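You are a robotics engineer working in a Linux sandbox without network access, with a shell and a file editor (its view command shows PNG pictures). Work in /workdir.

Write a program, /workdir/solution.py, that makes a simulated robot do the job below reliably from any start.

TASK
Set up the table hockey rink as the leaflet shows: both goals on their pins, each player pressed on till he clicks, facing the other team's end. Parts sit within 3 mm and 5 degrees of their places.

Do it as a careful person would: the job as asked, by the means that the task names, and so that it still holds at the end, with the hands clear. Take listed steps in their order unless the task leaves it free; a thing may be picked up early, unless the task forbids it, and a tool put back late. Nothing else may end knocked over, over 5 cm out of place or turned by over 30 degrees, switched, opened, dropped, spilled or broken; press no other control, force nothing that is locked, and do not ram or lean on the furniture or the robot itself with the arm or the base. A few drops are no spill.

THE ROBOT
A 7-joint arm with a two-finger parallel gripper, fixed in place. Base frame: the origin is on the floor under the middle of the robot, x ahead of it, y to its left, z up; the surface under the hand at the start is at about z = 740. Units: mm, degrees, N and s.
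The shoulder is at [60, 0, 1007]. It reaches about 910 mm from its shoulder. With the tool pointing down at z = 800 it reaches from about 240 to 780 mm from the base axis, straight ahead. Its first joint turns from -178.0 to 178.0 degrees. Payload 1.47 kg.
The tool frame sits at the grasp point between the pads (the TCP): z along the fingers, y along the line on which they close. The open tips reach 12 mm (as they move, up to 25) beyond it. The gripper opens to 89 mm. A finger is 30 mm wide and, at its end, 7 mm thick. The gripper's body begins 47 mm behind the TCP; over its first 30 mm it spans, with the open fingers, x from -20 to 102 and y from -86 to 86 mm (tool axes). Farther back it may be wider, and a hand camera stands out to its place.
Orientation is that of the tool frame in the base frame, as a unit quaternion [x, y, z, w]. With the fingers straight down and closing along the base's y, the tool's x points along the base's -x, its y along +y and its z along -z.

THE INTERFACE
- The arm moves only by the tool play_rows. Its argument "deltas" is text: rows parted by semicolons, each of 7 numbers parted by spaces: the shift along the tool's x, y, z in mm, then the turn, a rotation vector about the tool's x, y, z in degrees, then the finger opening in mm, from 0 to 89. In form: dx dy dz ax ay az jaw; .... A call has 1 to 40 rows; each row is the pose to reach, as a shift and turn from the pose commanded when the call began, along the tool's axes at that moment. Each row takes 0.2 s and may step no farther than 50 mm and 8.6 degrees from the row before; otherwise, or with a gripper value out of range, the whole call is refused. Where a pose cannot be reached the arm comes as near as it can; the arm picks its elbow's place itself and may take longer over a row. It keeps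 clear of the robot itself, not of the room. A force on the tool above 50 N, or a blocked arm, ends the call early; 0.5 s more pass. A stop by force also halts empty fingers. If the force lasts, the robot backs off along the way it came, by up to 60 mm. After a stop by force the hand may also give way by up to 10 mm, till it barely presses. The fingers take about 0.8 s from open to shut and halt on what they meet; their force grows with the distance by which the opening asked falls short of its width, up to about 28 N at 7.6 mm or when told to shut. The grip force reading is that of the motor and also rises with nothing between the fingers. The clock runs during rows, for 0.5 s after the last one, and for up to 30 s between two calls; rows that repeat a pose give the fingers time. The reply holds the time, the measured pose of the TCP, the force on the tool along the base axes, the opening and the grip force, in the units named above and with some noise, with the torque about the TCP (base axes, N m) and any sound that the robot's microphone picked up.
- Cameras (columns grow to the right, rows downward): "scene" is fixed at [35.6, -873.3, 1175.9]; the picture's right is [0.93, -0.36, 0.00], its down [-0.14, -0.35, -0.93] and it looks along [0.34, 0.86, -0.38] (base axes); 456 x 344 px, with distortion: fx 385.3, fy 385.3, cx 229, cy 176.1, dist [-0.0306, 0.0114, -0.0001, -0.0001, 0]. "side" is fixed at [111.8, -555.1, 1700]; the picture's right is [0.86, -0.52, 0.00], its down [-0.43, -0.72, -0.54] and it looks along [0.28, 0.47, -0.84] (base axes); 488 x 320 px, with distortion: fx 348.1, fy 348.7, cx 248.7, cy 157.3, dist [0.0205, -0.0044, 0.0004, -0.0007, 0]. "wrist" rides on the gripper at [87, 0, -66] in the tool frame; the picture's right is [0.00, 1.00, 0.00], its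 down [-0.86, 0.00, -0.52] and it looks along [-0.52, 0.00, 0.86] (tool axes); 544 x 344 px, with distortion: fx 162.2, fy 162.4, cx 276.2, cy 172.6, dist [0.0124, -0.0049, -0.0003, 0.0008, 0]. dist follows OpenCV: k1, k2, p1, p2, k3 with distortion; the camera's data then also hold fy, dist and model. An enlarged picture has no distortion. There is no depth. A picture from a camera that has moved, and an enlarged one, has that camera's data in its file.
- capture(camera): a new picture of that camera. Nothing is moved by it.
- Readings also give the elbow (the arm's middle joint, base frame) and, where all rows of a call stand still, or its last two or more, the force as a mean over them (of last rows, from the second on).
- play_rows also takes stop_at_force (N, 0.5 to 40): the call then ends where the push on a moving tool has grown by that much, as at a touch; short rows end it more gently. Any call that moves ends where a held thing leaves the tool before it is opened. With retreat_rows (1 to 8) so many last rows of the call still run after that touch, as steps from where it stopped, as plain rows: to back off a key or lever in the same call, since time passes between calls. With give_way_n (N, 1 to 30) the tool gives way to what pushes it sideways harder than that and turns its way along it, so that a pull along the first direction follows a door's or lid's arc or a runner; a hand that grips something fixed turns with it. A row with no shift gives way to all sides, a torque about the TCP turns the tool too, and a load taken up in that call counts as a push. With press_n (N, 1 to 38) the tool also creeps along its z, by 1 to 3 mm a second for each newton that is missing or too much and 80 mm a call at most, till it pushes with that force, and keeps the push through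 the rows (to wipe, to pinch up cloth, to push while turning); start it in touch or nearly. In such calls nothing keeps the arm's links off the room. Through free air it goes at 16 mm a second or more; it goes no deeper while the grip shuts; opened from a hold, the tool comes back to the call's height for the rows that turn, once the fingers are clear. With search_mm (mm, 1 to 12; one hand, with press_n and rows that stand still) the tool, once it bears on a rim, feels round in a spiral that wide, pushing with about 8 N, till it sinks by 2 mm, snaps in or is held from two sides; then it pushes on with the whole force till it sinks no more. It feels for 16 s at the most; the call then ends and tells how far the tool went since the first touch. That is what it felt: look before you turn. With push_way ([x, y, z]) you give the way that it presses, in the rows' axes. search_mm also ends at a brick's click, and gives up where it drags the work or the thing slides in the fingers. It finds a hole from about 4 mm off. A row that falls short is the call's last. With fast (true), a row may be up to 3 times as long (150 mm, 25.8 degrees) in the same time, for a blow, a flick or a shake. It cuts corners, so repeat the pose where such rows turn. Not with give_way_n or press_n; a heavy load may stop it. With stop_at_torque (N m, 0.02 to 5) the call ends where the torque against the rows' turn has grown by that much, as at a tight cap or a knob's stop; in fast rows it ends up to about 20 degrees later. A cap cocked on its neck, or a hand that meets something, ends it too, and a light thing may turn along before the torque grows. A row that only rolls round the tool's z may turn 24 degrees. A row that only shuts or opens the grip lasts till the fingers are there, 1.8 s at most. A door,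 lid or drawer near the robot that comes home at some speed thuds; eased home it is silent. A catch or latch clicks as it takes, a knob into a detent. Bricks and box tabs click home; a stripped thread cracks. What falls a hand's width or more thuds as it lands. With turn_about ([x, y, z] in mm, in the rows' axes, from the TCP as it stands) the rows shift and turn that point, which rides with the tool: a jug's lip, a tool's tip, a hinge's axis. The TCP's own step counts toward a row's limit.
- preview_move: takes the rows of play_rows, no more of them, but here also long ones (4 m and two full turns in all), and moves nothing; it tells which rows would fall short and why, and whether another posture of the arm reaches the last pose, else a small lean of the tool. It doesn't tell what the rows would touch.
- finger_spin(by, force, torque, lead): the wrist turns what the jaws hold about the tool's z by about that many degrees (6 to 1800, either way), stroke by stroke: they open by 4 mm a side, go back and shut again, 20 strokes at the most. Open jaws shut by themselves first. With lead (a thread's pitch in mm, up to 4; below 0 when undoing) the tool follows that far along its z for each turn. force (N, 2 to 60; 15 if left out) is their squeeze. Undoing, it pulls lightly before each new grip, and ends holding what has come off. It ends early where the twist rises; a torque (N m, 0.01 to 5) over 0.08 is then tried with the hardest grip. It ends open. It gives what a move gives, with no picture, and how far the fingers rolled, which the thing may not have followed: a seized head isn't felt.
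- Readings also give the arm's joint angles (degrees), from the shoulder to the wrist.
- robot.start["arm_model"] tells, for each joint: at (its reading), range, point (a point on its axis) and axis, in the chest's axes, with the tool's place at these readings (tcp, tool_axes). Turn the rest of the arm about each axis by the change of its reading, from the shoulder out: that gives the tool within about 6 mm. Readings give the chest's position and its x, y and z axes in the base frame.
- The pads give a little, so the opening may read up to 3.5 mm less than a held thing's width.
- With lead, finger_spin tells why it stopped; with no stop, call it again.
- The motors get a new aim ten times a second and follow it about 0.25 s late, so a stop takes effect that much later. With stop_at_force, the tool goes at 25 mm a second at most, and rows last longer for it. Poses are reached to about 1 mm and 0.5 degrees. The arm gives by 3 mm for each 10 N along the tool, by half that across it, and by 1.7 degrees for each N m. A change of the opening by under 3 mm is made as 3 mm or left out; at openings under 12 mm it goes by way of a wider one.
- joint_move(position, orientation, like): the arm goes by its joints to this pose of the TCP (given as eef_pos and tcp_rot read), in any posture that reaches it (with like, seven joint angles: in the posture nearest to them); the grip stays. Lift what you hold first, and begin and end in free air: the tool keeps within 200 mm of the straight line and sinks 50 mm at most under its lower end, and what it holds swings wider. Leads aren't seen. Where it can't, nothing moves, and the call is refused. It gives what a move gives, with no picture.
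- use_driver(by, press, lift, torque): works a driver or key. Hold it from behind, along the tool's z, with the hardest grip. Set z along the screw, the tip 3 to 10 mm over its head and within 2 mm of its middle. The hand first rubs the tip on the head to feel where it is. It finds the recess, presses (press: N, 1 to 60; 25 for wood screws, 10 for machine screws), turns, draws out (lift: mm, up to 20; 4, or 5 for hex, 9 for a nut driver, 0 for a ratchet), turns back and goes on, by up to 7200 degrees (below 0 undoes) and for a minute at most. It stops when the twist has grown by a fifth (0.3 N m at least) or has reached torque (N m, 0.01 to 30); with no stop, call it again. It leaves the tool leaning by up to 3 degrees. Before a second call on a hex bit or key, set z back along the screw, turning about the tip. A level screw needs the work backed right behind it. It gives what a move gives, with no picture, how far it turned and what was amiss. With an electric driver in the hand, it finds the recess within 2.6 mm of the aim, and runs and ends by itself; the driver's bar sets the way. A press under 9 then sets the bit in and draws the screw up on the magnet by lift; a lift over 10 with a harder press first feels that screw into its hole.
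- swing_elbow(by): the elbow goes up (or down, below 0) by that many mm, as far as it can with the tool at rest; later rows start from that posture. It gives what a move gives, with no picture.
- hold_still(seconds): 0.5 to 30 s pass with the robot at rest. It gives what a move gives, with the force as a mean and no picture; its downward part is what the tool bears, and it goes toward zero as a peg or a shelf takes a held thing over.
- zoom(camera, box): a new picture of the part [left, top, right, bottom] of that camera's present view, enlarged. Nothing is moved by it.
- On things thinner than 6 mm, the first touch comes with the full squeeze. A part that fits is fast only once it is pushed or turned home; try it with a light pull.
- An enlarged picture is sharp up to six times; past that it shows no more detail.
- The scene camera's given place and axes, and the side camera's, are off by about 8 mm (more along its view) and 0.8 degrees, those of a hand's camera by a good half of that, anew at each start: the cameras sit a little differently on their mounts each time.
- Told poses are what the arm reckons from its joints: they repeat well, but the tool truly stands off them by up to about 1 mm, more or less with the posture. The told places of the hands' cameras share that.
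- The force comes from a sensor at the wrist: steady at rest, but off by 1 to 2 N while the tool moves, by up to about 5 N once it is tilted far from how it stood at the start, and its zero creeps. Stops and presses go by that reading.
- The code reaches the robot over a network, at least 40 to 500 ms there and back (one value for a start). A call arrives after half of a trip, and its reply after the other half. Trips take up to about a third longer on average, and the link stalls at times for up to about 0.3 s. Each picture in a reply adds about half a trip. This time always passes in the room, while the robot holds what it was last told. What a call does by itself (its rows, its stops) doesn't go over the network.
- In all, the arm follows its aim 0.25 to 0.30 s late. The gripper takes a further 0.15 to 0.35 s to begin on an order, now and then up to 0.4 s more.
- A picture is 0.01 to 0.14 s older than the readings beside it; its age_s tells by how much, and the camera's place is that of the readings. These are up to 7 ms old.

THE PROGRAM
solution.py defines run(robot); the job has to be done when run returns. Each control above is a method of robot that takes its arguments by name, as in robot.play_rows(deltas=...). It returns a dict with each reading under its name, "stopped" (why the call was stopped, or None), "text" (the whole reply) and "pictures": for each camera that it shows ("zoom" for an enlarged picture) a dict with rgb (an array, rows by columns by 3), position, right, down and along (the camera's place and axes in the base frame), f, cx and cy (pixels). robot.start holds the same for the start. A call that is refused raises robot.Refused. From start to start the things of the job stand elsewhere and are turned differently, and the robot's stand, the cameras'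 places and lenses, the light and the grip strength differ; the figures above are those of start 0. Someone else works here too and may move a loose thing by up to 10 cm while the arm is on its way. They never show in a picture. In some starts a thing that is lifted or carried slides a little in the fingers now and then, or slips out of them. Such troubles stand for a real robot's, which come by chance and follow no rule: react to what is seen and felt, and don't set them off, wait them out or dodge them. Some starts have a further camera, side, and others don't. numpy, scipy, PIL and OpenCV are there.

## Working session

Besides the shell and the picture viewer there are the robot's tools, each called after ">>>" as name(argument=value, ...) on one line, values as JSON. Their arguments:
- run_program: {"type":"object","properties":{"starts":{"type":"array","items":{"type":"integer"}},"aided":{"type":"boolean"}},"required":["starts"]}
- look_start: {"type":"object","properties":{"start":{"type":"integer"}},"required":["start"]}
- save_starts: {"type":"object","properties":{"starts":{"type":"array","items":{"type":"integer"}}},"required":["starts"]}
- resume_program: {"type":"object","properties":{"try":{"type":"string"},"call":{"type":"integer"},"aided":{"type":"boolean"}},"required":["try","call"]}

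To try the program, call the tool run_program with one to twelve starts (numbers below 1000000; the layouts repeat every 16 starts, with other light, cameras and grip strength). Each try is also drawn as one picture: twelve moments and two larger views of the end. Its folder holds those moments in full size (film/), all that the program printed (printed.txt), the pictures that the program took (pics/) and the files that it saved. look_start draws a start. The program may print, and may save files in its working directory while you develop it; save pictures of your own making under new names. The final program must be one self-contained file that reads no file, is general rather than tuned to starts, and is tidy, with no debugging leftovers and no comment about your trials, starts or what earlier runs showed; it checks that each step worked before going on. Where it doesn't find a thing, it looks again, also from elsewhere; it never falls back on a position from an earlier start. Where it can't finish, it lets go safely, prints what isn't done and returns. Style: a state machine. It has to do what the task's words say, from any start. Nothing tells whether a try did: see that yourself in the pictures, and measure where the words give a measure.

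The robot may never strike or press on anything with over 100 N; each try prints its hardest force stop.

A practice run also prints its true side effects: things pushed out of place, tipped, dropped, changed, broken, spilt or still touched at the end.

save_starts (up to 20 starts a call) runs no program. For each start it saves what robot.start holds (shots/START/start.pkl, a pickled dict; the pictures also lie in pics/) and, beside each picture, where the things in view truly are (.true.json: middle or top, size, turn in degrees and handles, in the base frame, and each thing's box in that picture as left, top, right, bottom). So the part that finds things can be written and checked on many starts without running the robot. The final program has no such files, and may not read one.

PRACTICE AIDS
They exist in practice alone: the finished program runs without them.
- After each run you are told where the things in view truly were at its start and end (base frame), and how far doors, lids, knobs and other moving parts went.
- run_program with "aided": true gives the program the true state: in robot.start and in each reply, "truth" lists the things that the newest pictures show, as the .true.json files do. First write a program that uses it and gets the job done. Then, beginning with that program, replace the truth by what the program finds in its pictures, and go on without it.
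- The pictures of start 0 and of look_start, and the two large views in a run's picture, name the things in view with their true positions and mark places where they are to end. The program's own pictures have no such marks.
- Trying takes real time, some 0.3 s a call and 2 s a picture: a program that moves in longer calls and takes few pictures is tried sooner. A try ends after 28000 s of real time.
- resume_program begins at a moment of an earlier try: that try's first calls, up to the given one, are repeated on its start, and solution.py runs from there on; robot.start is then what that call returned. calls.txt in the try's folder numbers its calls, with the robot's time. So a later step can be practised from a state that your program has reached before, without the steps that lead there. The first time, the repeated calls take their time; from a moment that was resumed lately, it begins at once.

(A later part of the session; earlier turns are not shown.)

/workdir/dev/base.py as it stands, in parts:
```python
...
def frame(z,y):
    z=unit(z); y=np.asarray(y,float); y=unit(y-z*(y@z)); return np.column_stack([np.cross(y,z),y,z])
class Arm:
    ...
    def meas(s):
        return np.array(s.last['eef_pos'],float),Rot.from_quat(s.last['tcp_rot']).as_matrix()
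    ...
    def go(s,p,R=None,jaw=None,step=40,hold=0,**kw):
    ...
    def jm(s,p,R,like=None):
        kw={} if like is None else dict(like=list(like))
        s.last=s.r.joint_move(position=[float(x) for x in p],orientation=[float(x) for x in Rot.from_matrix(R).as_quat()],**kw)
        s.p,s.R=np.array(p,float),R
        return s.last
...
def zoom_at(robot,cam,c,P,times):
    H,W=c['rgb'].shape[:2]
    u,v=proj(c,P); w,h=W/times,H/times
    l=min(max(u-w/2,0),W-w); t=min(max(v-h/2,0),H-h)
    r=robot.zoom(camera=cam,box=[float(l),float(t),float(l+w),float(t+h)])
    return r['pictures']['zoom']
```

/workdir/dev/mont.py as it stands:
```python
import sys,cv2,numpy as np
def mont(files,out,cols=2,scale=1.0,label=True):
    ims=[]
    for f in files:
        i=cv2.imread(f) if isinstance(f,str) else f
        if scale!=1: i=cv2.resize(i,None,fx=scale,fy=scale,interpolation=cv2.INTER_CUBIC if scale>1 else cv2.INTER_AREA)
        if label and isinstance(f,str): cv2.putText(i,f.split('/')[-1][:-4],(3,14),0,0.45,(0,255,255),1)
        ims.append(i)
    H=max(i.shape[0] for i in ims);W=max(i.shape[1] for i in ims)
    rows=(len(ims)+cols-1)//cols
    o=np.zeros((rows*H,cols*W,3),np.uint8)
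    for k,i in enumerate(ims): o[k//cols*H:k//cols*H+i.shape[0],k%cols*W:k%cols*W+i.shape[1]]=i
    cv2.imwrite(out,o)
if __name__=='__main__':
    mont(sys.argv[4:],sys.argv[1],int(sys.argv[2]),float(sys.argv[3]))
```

View /workdir/v/a.png

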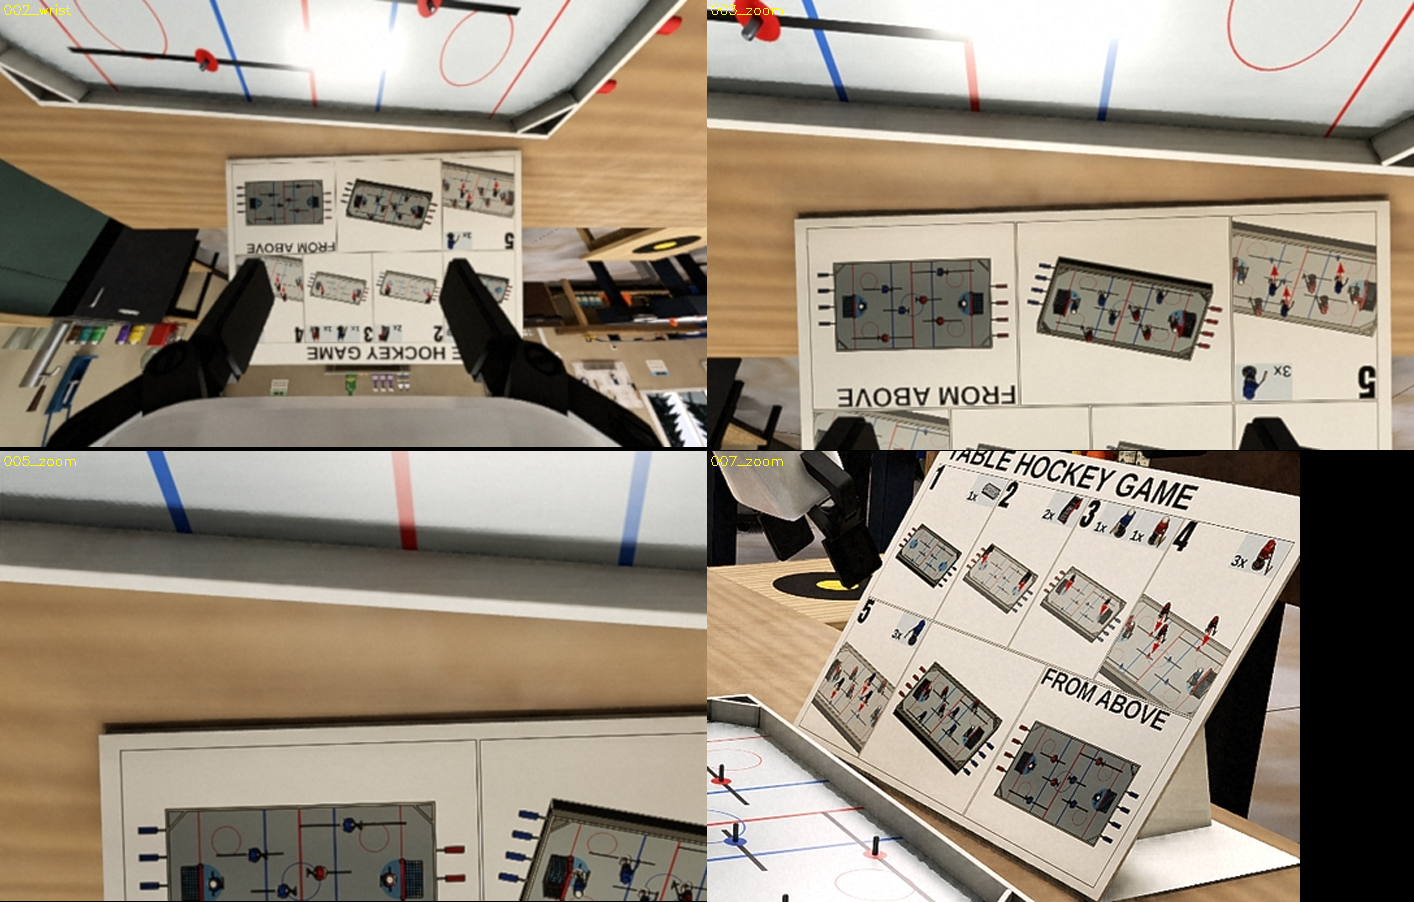

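```bash
cd /workdir; cat dev/base.py > solution.py; cat >> solution.py <<'EOF'
def run(robot):
    a=Arm(robot)
    R=frame([np.sin(np.radians(30)),0,-np.cos(np.radians(30))],[0,1,0])
    r=a.go([600,100,1000],R,hold=2)
    c=robot.capture(camera='wrist')['pictures']['wrist']
    # leaflet panels
    for z in (800,):
        pass
    R=frame([np.sin(np.radians(10)),0,-np.cos(np.radians(10))],[0,1,0])
    r=a.go([640,100,990],R,hold=2)
    c=robot.capture(camera='wrist')['pictures']['wrist']
    for P in ([700,-30,800],[700,100,800],[700,230,800]):
        zoom_at(robot,'wrist',c,P,4.5)
    c=robot.start['pictures']['scene']
    a.go([400,0,1050],frame([0,0,-1],[0,1,0]))
    for P in ([760,-30,900],[760,60,900],[760,150,900],[760,230,900]):
        zoom_at(robot,'scene',c,P,6)
    # parts
    R=frame([0,0,-1],[0,1,0])
    for P in ([243,-283,762],[237,-145,752],[365,-331,751],[331,-393,751],[503,-413,754],[258,115,752],[214,176,751],[308,451,754],[482,432,762]):
        a.go([P[0]+70,P[1],840],R,hold=1)
        c=robot.capture(camera='wrist')['pictures']['wrist']
        zoom_at(robot,'wrist',c,P,3.5)
    for P in ([466,240,770],[453,90,770],[440,-140,770]):
        a.go([P[0]+40,P[1],850],R,hold=1)
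        c=robot.capture(camera='wrist')['pictures']['wrist']
        zoom_at(robot,'wrist',c,P,3)
EOF
```

```text
(no output)
```

>>> run_program(starts=[0])

```text
start 0: the program ran to its end; ended at 37 s after 48 calls; force stops 0; side effects: none; picture: runs/003_start0/film.png
truly, at the start (base frame, mm): table hockey rink middle [453.0, 49.0, 767.0], turned -94.0 degrees; hockey goal middle [482.0, 432.0, 762.0], turned -12.0 degrees; hockey goal middle [243.0, -283.0, 762.0], turned 25.0 degrees; red hockey goalie middle [237.0, -145.0, 752.0], turned 65.0 degrees; red hockey skater middle [214.0, 176.0, 751.0], turned 79.0 degrees; red hockey skater middle [308.0, 451.0, 754.0], turned 137.0 degrees; red hockey skater middle [503.0, -413.0, 754.0], turned 160.0 degrees; blue hockey goalie middle [258.0, 115.0, 752.0], turned -124.0 degrees; blue hockey skater middle [365.0, -331.0, 751.0], turned 169.0 degrees; blue hockey skater middle [331.0, -393.0, 751.0], turned -77.0 degrees; blue hockey skater middle [340.0, 536.0, 751.0], turned 119.0 degrees
truly, at the end (base frame, mm): table hockey rink middle [453.0, 49.0, 767.0], turned -94.0 degrees; hockey goal middle [482.0, 432.0, 762.0], turned -12.0 degrees; hockey goal middle [243.0, -283.0, 762.0], turned 25.0 degrees; red hockey goalie middle [237.0, -145.0, 752.0], turned 65.0 degrees; red hockey skater middle [214.0, 176.0, 751.0], turned 79.0 degrees; red hockey skater middle [308.0, 451.0, 754.0], turned 137.0 degrees; red hockey skater middle [503.0, -413.0, 754.0], turned 160.0 degrees; blue hockey goalie middle [258.0, 115.0, 752.0], turned -124.0 degrees; blue hockey skater middle [365.0, -331.0, 751.0], turned 169.0 degrees; blue hockey skater middle [331.0, -393.0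, 751.0], turned -77.0 degrees; blue hockey skater middle [340.0, 536.0, 751.0], turned 119.0 degrees
```

```bash
cd /workdir; ls runs/003_start0/pics/*zoom.png | tr '\n' ' '; Z=(runs/003_start0/pics/*zoom.png); python3 - <<'EOF'
import sys,glob,cv2
sys.path.insert(0,'dev')
from mont import mont
Z=sorted(glob.glob('runs/003_start0/pics/*zoom.png'))
mont([cv2.imread(z)[::-1,::-1].copy() for z in Z[:3]]+Z[3:7],'v/a.png',3,1.0)
mont(Z[7:16],'v/b.png',3,1.0)
mont(Z[16:]+sorted(glob.glob('runs/003_start0/pics/*wrist.png'))[-3:],'v/c.png',3,1.0)
EOF
```

```text
runs/003_start0/pics/005_zoom.png runs/003_start0/pics/006_zoom.png runs/003_start0/pics/007_zoom.png runs/003_start0/pics/010_zoom.png runs/003_start0/pics/011_zoom.png runs/003_start0/pics/012_zoom.png runs/003_start0/pics/013_zoom.png runs/003_start0/pics/016_zoom.png runs/003_start0/pics/020_zoom.png runs/003_start0/pics/023_zoom.png runs/003_start0/pics/026_zoom.png runs/003_start0/pics/030_zoom.png runs/003_start0/pics/033_zoom.png runs/003_start0/pics/037_zoom.png runs/003_start0/pics/040_zoom.png runs/003_start0/pics/043_zoom.png runs/003_start0/pics/047_zoom.png runs/003_start0/pics/050_zoom.png runs/003_start0/pics/053_zoom.png 
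```

View /workdir/v/a.png

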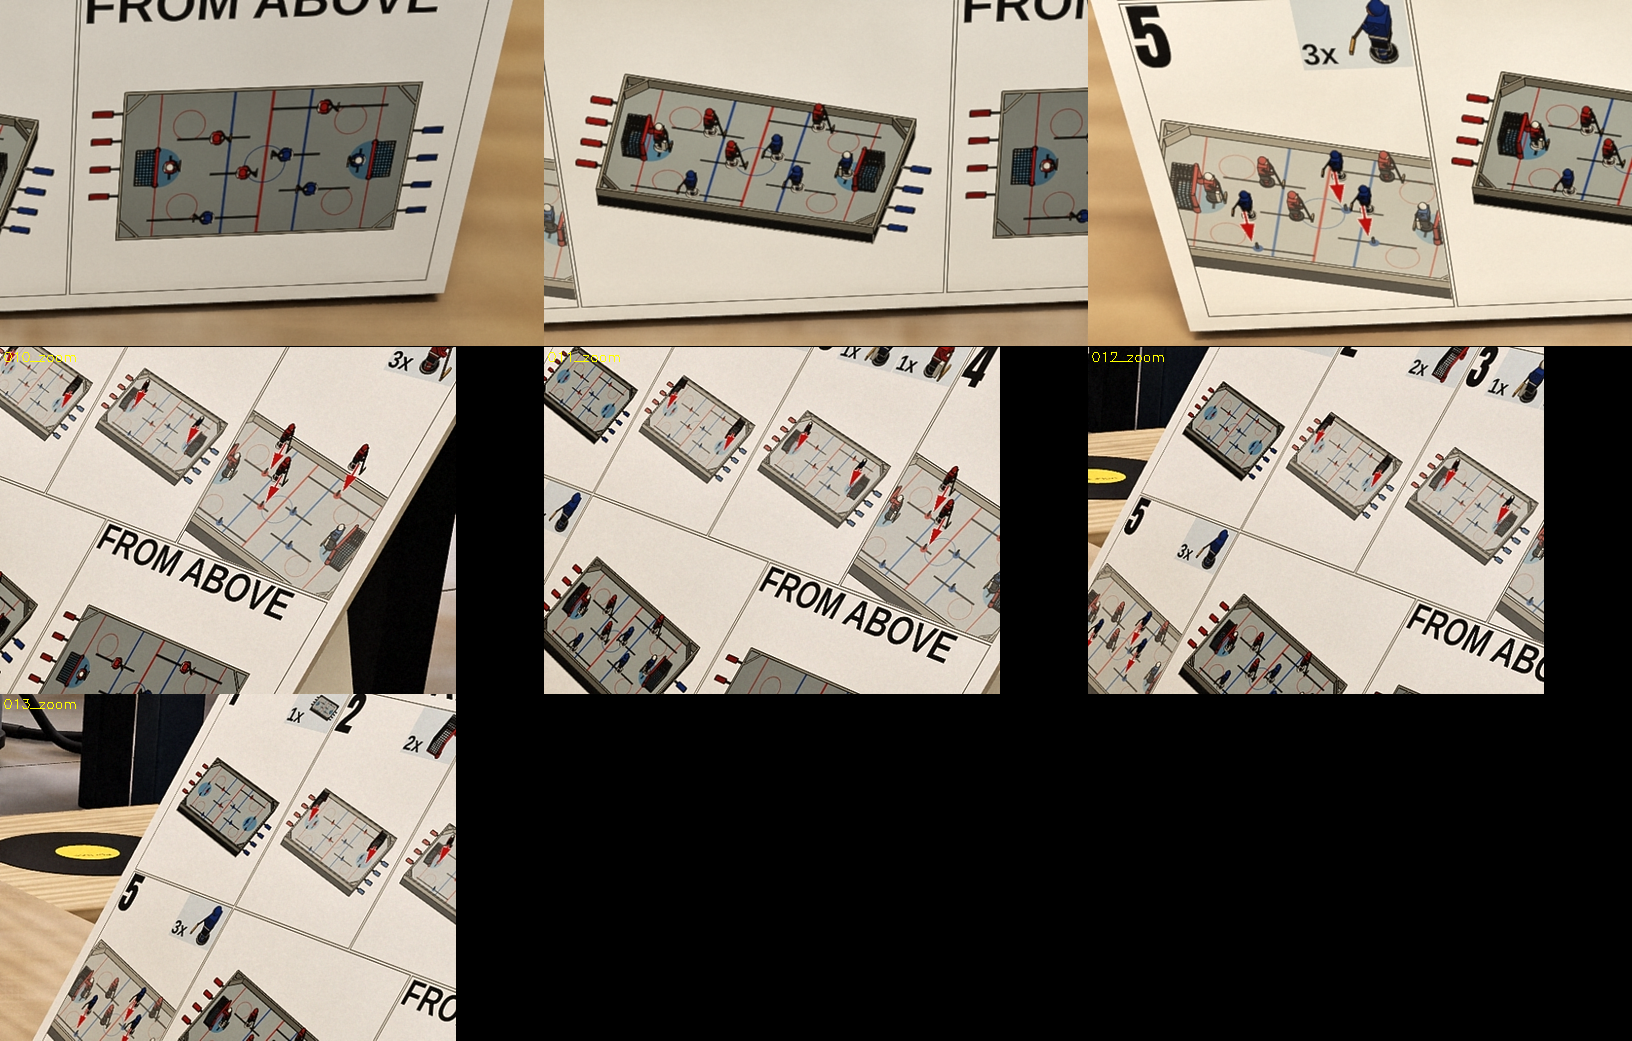

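View /workdir/v/b.png

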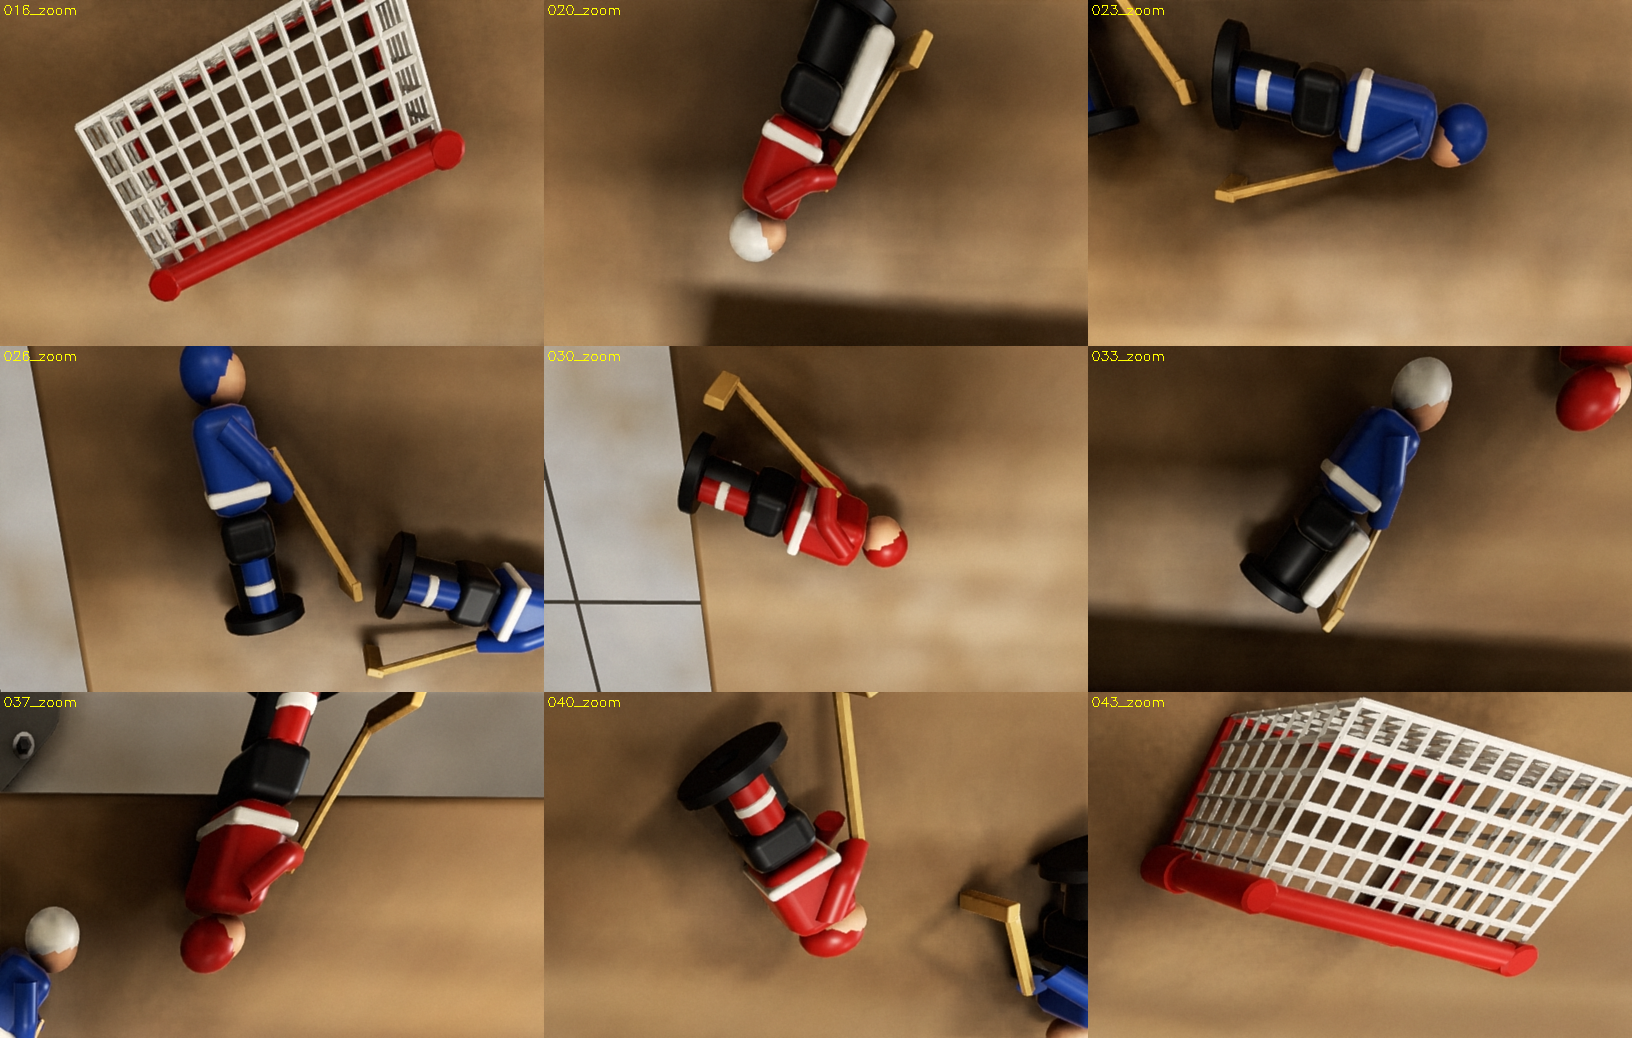

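View /workdir/v/c.png

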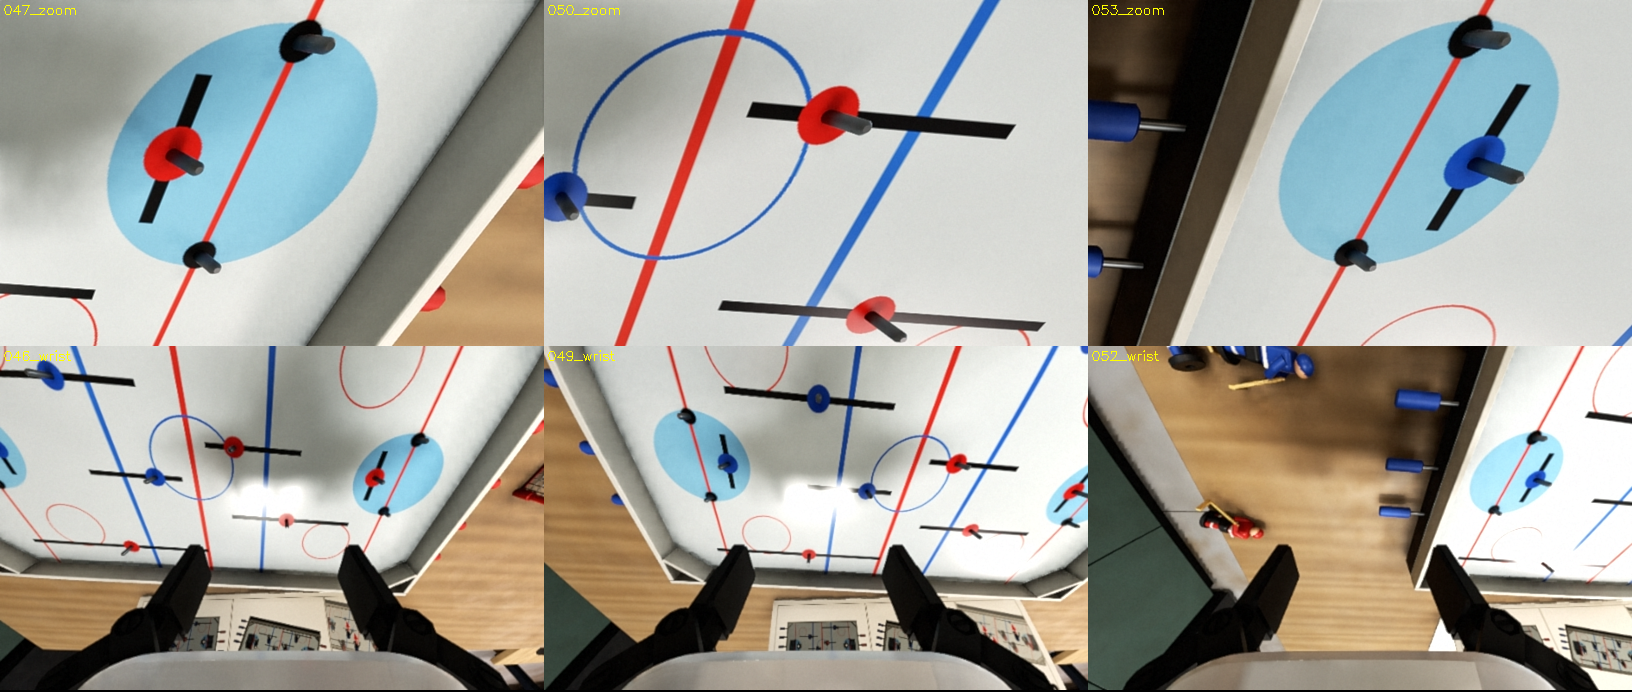

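>>> save_starts(starts=[16,17,18,25,32,41,100,1001,5003,77777])

```text
shots/16: start.pkl, pics/000_scene.true.json, pics/000_wrist.true.json, pics/000_side.true.json
shots/17: start.pkl, pics/000_scene.true.json, pics/000_wrist.true.json, pics/000_side.true.json
shots/18: start.pkl, pics/000_scene.true.json, pics/000_wrist.true.json, pics/000_side.true.json
shots/25: start.pkl, pics/000_scene.true.json, pics/000_wrist.true.json, pics/000_side.true.json
shots/32: start.pkl, pics/000_scene.true.json, pics/000_wrist.true.json, pics/000_side.true.json
shots/41: start.pkl, pics/000_scene.true.json, pics/000_wrist.true.json, pics/000_side.true.json
shots/100: start.pkl, pics/000_scene.true.json, pics/000_wrist.true.json, pics/000_side.true.json
shots/1001: start.pkl, pics/000_scene.true.json, pics/000_wrist.true.json, pics/000_side.true.json
shots/5003: start.pkl, pics/000_scene.true.json, pics/000_wrist.true.json, pics/000_side.true.json
shots/77777: start.pkl, pics/000_scene.true.json, pics/000_wrist.true.json, pics/000_side.true.json
```

```bash
cd /workdir; python3 - <<'EOF'
import json,pickle,glob,numpy as np
from scipy.spatial.transform import Rotation as Rot
np.set_printoptions(precision=3,suppress=True,linewidth=200)
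for s in sorted(int(x.split('/')[1]) for x in glob.glob('shots/*')):
    d=pickle.load(open(f'shots/{s}/start.pkl','rb'))
    R=Rot.from_quat(d['tcp_rot']).as_matrix(); c=d['pictures']['wrist']
    T={}
    for f in glob.glob(f'shots/{s}/pics/*.true.json'):
        for t in json.load(open(f))['things']: T[t['name']]=t
    print(s,list(d['pictures']),(R.T@(c['position']-d['eef_pos'])).round(1),R.T@c['along'],R.T@c['right'],c['f'],c['cx'],c['cy'],c['dist'][:2],T['table hockey rink']['centre'],T['table hockey rink']['yaw'],T['blue hockey goalie']['centre'],T.get('leaflet',{}).get('size'))
for f in sorted(glob.glob('runs/003_start0/pics/*wrist.json')): print(f,json.load(open(f))['position'])
EOF
```

```text
0 ['scene', 'wrist', 'side'] [ 87.2   0.1 -66.4] [-0.518  0.002  0.856] [ 0.     1.    -0.002] 162.2 276.2 172.6 [ 0.012 -0.005] [453.0, 49.0, 767.0] -94.0 [258.0, 115.0, 752.0] None
1 ['scene', 'wrist', 'side'] [ 87.   -0.1 -66.9] [-0.518  0.     0.856] [-0.001  1.    -0.001] 162.2 276.2 172.6 [ 0.012 -0.005] [572.0, 12.0, 767.0] -93.0 [458.0, 373.0, 752.0] None
2 ['scene', 'wrist', 'side'] [ 86.7  -0.3 -66.8] [-0.516  0.001  0.856] [ 0.001  1.    -0.   ] 162.2 276.2 172.6 [ 0.012 -0.005] [536.0, 161.0, 767.0] -88.0 [354.0, 491.0, 752.0] None
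3 ['scene', 'wrist', 'side'] [ 85.9  -0.1 -65.6] [-0.518 -0.001  0.856] [0.001 1.    0.002] 162.2 276.2 172.6 [ 0.012 -0.005] [446.0, -114.0, 767.0] -90.0 [242.0, 13.0, 752.0] [420.0, 193.0, 265.0]
4 ['scene', 'wrist', 'side'] [ 86.2   0.  -66.9] [-0.517  0.     0.856] [-0.  1. -0.] 162.2 276.2 172.6 [ 0.012 -0.005] [490.0, -44.0, 767.0] -89.0 [405.0, 441.0, 752.0] None
5 ['scene', 'wrist', 'side'] [ 86.2  -0.2 -66.9] [-0.516  0.     0.857] [0. 1. 0.] 162.2 276.2 172.6 [ 0.012 -0.005] [503.0, 94.0, 767.0] -92.0 [317.0, 378.0, 752.0] [420.0, 193.0, 265.0]
6 ['scene', 'wrist', 'side'] [ 86.7  -0.4 -66.6] [-0.518 -0.001  0.855] [0.001 1.    0.002] 162.2 276.2 172.6 [ 0.012 -0.005] [392.0, 357.0, 767.0] -45.0 [162.0, 332.0, 752.0] [420.0, 193.0, 265.0]
7 ['scene', 'wrist', 'side'] [ 86.8   0.2 -66.7] [-0.515  0.001  0.857] [ 0.001  1.    -0.001] 162.2 276.2 172.6 [ 0.012 -0.005] [397.0, 401.0, 767.0] -47.0 [194.0, 675.0, 752.0] None
8 ['scene', 'wrist', 'side'] [ 86.4  -0.  -67. ] [-0.517 -0.001  0.856] [0.    1.    0.001] 162.2 276.2 172.6 [ 0.012 -0.005] [449.0, 295.0, 767.0] -42.0 [73.0, 483.0, 752.0] None
9 ['scene', 'wrist', 'side'] [ 86.    0.2 -66.6] [-0.517  0.001  0.856] [ 0.002  1.    -0.   ] 162.2 276.2 172.6 [ 0.012 -0.005] [579.0, 162.0, 767.0] 89.0 [548.0, 577.0, 752.0] None
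10 ['scene', 'wrist', 'side'] [ 86.7   0.  -67.1] [-0.515 -0.001  0.857] [-0.001  1.     0.   ] 162.2 276.2 172.6 [ 0.012 -0.005] [438.0, 315.0, 767.0] -43.0 [55.0, 543.0, 752.0] None
11 ['scene', 'wrist', 'side'] [ 86.4  -0.5 -66.7] [-0.517  0.001  0.856] [0.002 1.    0.   ] 162.2 276.2 172.6 [ 0.012 -0.005] [509.0, -72.0, 767.0] -90.0 [299.0, 218.0, 752.0] None
12 ['scene', 'wrist', 'side'] [ 86.4  -0.1 -66.7] [-0.517  0.001  0.856] [-0.     1.    -0.001] 162.2 276.2 172.6 [ 0.012 -0.005] [470.0, 22.0, 767.0] -91.0 [275.0, 361.0, 752.0] [420.0, 193.0, 265.0]
13 ['scene', 'wrist', 'side'] [ 86.5   0.  -67. ] [-0.518 -0.001  0.856] [-0.     1.     0.001] 162.2 276.2 172.6 [ 0.012 -0.005] [530.0, 25.0, 767.0] -90.0 [564.0, 504.0, 752.0] None
14 ['scene', 'wrist', 'side'] [ 86.2  -0.  -66.7] [-0.518 -0.     0.855] [0.001 1.    0.001] 162.2 276.2 172.6 [ 0.012 -0.005] [459.0, 408.0, 767.0] -42.0 [-5.0, 633.0, 752.0] None
15 ['scene', 'wrist', 'side'] [ 86.3   0.2 -66.6] [-0.517  0.001  0.856] [ 0.001  1.    -0.001] 162.2 276.2 172.6 [ 0.012 -0.005] [491.0, -20.0, 767.0] -90.0 [549.0, 321.0, 752.0] None
16 ['scene', 'wrist', 'side'] [ 86.7   0.1 -66.8] [-0.516 -0.001  0.857] [0.001 1.    0.001] 162.2 276.2 172.6 [ 0.012 -0.005] [453.0, 49.0, 767.0] -94.0 [258.0, 115.0, 752.0] None
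17 ['scene', 'wrist', 'side'] [ 86.4   0.1 -66.8] [-0.518 -0.     0.856] [0.002 1.    0.001] 162.2 276.2 172.6 [ 0.012 -0.005] [572.0, 12.0, 767.0] -93.0 [458.0, 373.0, 752.0] None
18 ['scene', 'wrist', 'side'] [ 86.7   0.1 -66.9] [-0.517 -0.     0.856] [-0.001  1.    -0.   ] 162.2 276.2 172.6 [ 0.012 -0.005] [536.0, 161.0, 767.0] -88.0 [354.0, 491.0, 752.0] None
25 ['scene', 'wrist', 'side'] [ 86.1   0.3 -66.7] [-0.516  0.     0.857] [0.001 1.    0.   ] 162.2 276.2 172.6 [ 0.012 -0.005] [579.0, 162.0, 767.0] 89.0 [548.0, 577.0, 752.0] None
32 ['scene', 'wrist', 'side'] [ 86.8   0.3 -66.7] [-0.518  0.001  0.855] [ 0.001  1.    -0.   ] 162.2 276.2 172.6 [ 0.012 -0.005] [453.0, 49.0, 767.0] -94.0 [258.0, 115.0, 752.0] [420.0, 193.0, 265.0]
41 ['scene', 'wrist', 'side'] [ 86.6  -0.3 -66.6] [-0.518  0.001  0.856] [-0.     1.    -0.001] 162.2 276.2 172.6 [ 0.012 -0.005] [579.0, 162.0, 767.0] 89.0 [548.0, 576.0, 752.0] None
100 ['scene', 'wrist', 'side'] [ 86.8  -0.1 -66.7] [-0.517  0.     0.856] [-0.001  1.    -0.001] 162.2 276.2 172.6 [ 0.012 -0.005] [490.0, -44.0, 767.0] -89.0 [405.0, 441.0, 752.0] None
1001 ['scene', 'wrist', 'side'] [ 86.1   0.6 -66.8] [-0.518 -0.     0.855] [-0.  1.  0.] 162.2 276.2 172.6 [ 0.012 -0.005] [579.0, 162.0, 767.0] 89.0 [548.0, 576.0, 752.0] None
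5003 ['scene', 'wrist', 'side'] [ 86.9   0.1 -66.7] [-0.517  0.002  0.856] [ 0.001  1.    -0.001] 162.2 276.2 172.6 [ 0.012 -0.005] [509.0, -72.0, 767.0] -90.0 [299.0, 218.0, 752.0] [420.0, 193.0, 265.0]
77777 ['scene', 'wrist', 'side'] [ 86.5  -0.7 -66.7] [-0.518 -0.001  0.855] [0.    1.    0.002] 162.2 276.2 172.6 [ 0.012 -0.005] [572.0, 12.0, 767.0] -93.0 [458.0, 373.0, 752.0] None
runs/003_start0/pics/000_wrist.json [295.7, -83.6, 1154.1]
runs/003_start0/pics/002_wrist.json [491.3, 100.8, 1013.5]
runs/003_start0/pics/004_wrist.json [542.8, 100.1, 1040.5]
runs/003_start0/pics/015_wrist.json [225.3, -282.5, 906.3]
runs/003_start0/pics/019_wrist.json [219.4, -144.4, 906.3]
runs/003_start0/pics/022_wrist.json [348.2, -330.5, 906.3]
runs/003_start0/pics/025_wrist.json [313.7, -392.7, 906.3]
runs/003_start0/pics/029_wrist.json [454.3, -408.1, 907.4]
runs/003_start0/pics/032_wrist.json [228.6, 76.0, 905.5]
runs/003_start0/pics/036_wrist.json [210.5, 102.1, 905.6]
runs/003_start0/pics/039_wrist.json [287.0, 328.2, 906.2]
runs/003_start0/pics/042_wrist.json [461.5, 308.9, 906.0]
runs/003_start0/pics/046_wrist.json [415.8, 117.8, 915.8]
runs/003_start0/pics/049_wrist.json [403.6, -32.0, 916.0]
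runs/003_start0/pics/052_wrist.json [390.8, -262.3, 915.6]
```

```bash
cd /workdir; cat >> dev/base.py <<'EOF'
def down(az,psi=0,tilt=0):
    """camera outward at psi=0; tilt>0 leans the fingers toward the camera side"""
    R0=np.array([[1,0,0],[0,-1,0],[0,0,-1.]])
    return Rot.from_euler('z',az+psi,degrees=True).as_matrix()@R0@Rot.from_euler('y',tilt,degrees=True).as_matrix()
def cyl(az,r,z): return np.array([60+r*np.cos(np.radians(az)),r*np.sin(np.radians(az)),z])
def txt(rows): return ';'.join(' '.join('%.3f'%x for x in r) for r in rows)
EOF
cat dev/base.py > solution.py; cat >> solution.py <<'EOF'
import time
def run(robot):
    a=Arm(robot)
    def show(r,tag): print(tag,r['time'],r['eef_pos'],r['joint angles'],r['elbow'],r['stopped'])
    def prev(p,R):
        a.p,a.R=a.meas()
        d=a.R.T@(np.asarray(p,float)-a.p); w=Rot.from_matrix(a.R.T@R).as_rotvec(degrees=True)
        t=time.time()
        r=robot.preview_move(deltas=txt([np.r_[d,w,89]]))
        print('PREV',np.round(p),{k:v for k,v in r.items() if k!='pictures'},round(time.time()-t,2))
    r=a.jm([400,0,1100],down(0),like=[0,-10,0,100,0,80,0]); print(r['text'])
    prev(cyl(0,500,800),down(0))
    prev(cyl(0,850,800),down(0))
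    prev(cyl(0,180,800),down(0,170))
    prev(cyl(0,180,770),down(0,0))
    for az,rr,z,psi,t in [(-45,450,950,0,0),(-45,450,950,90,0),(-45,450,950,160,0),(-45,450,950,178,0),(-45,450,950,90,0),(-45,450,950,0,0),(-45,450,950,-90,0),(-45,450,950,-170,0),(-45,450,950,-20,0),(-45,600,850,0,70),(-45,600,850,45,70),(-45,600,850,-45,70),(-45,450,850,0,70),(-45,800,850,0,35),(-45,200,850,0,0),(0,400,1100,0,0)]:
        a.p,a.R=a.meas()
        r=a.go(cyl(az,rr,z),down(az,psi,t)); show(r,(az,rr,z,psi,t,cyl(az,rr,z).round(1)))
        if np.linalg.norm(r['eef_pos']-cyl(az,rr,z))>3: print(r['text'])
    for k in range(3):
        r=robot.hold_still(seconds=0.5); print(r['eef_pos'],r['tcp_rot'],r['wrist_force'],r.get('mean force'))
    r=robot.capture(camera='wrist'); print({k:v for k,v in r.items() if k!='pictures'})
EOF
```

```text
(no output)
```

>>> run_program(starts=[0], aided=true)

```text
start 0: the program ran to its end; ended at 55 s after 25 calls; force stops 0; side effects: none; picture: runs/005_start0/film.png
truly, at the start (base frame, mm): table hockey rink middle [453.0, 49.0, 767.0], turned -94.0 degrees; hockey goal middle [482.0, 432.0, 762.0], turned -12.0 degrees; hockey goal middle [243.0, -283.0, 762.0], turned 25.0 degrees; red hockey goalie middle [237.0, -145.0, 752.0], turned 65.0 degrees; red hockey skater middle [214.0, 176.0, 751.0], turned 79.0 degrees; red hockey skater middle [308.0, 451.0, 754.0], turned 137.0 degrees; red hockey skater middle [503.0, -413.0, 754.0], turned 160.0 degrees; blue hockey goalie middle [258.0, 115.0, 752.0], turned -124.0 degrees; blue hockey skater middle [365.0, -331.0, 751.0], turned 169.0 degrees; blue hockey skater middle [331.0, -393.0, 751.0], turned -77.0 degrees; blue hockey skater middle [340.0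, 536.0, 751.0], turned 119.0 degrees
truly, at the end (base frame, mm): table hockey rink middle [453.0, 49.0, 767.0], turned -94.0 degrees; hockey goal middle [482.0, 432.0, 762.0], turned -12.0 degrees; hockey goal middle [243.0, -283.0, 762.0], turned 25.0 degrees; red hockey goalie middle [237.0, -145.0, 752.0], turned 65.0 degrees; red hockey skater middle [214.0, 176.0, 751.0], turned 79.0 degrees; red hockey skater middle [308.0, 451.0, 754.0], turned 137.0 degrees; red hockey skater middle [503.0, -413.0, 754.0], turned 160.0 degrees; blue hockey goalie middle [258.0, 115.0, 752.0], turned -124.0 degrees; blue hockey skater middle [365.0, -331.0, 751.0], turned 169.0 degrees; blue hockey skater middle [331.0, -393.0, 751.0], turned -77.0 degrees; blue hockey skater middle [340.0, 536.0, 751.0], turned 119.0 degrees; leaflet middle [769.0, 104.0, 873.0], turned -88.0 degrees
-200.0]
chest position: [-0.2, 0.0, 1006.9]
chest axes: [[1.0, 0.0, 0.0], [0.0, 1.0, 0.0], [0.0, 0.0, 1.0]]
(-45, 200, 850, 0, 0, array([ 201.4, -141.4,  850. ])) 48.0 [202.3, -140.8, 852.0] [-75.6, -62.0, 37.9, 175.0, 36.6, 66.0, -27.4] [32.1, 240.0, 1181.0] None
(0, 400, 1100, 0, 0, array([ 460.,    0., 1100.])) 51.5 [461.0, -1.1, 1099.5] [-81.4, -37.9, 56.8, 108.4, 30.9, 94.1, -28.6] [79.9, 162.1, 1255.9] None
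[461.0, -1.2, 1099.5] [1.0, -0.001, -0.001, 0.001] [0.3, -0.1, 0.1] [0.2, -0.3, 0.01]
[461.0, -1.2, 1099.5] [1.0, -0.001, -0.001, 0.001] [0.4, -0.3, 0.1] [0.21, -0.29, 0.03]
[461.0, -1.2, 1099.5] [1.0, -0.001, -0.001, 0.001] [0.3, -0.3, 0.0] [0.21, -0.29, 0.04]
{'stopped': None, 'text': 'taken', 'taken': '', 'truth': [{'name': 'table hockey rink', 'centre': [453.0, 49.0, 767.0], 'size': [580.0, 270.0, 54.0], 'yaw': -94.0, 'tilt': 0, 'foot_top_z': [740.0, 794.0]}, {'name': 'hockey goal', 'centre': [482.0, 432.0, 762.0], 'size': [40.0, 74.0, 44.0], 'yaw': -12.0, 'tilt': 0, 'foot_top_z': [740.0, 784.0]}, {'name': 'hockey goal', 'centre': [243.0, -283.0, 762.0], 'size': [40.0, 74.0, 44.0], 'yaw': 25.0, 'tilt': 0, 'foot_top_z': [740.0, 784.0]}, {'name': 'red hockey goalie', 'centre': [237.0, -145.0, 752.0], 'size': [29.0, 27.0, 63.0], 'yaw': 65.0, 'tilt': 88, 'foot_top_z': [737.0, 767.0]}, {'name': 'red hockey skater', 'centre': [214.0, 176.0, 751.0], 'size': [36.0, 27.0, 63.0], 'yaw': 79.0, 'tilt': 79, 'foot_top_z': [732.0, 770.0]}, {'name': 'red hockey skater', 'centre': [308.0, 451.0, 754.0], 'size': [36.0, 27.0, 63.0], 'yaw': 137.0, 'tilt': 88, 'foot_top_z': [735.0, 773.0]}, {'name': 'red hockey skater', 'centre': [503.0, -413.0, 754.0], 'size': [36.0, 27.0, 63.0], 'yaw': 160.0, 'tilt': 88, 'foot_top_z': [735.0, 773.0]}, {'name': 'blue hockey goalie', 'centre': [258.0, 115.0, 752.0], 'size': [29.0, 27.0, 63.0], 'yaw': -124.0, 'tilt': 88, 'foot_top_z': [737.0, 767.0]}, {'name': 'blue hockey skater', 'centre': [365.0, -331.0, 751.0], 'size': [36.0, 27.0, 63.0], 'yaw': 169.0, 'tilt': 88, 'foot_top_z': [734.0, 768.0]}, {'name': 'blue hockey skater', 'centre': [331.0, -393.0, 751.0], 'size': [36.0, 27.0, 63.0], 'yaw': -77.0, 'tilt': 88, 'foot_top_z': [734.0, 768.0]}, {'name':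 'blue hockey skater', 'centre': [340.0, 536.0, 751.0], 'size': [36.0, 27.0, 63.0], 'yaw': 119.0, 'tilt': 88, 'foot_top_z': [734.0, 768.0]}, {'name': 'leaflet', 'centre': [769.0, 104.0, 873.0], 'size': [420.0, 193.0, 265.0], 'yaw': -88.0, 'tilt': 0, 'foot_top_z': [740.0, 1005.0]}]}
```

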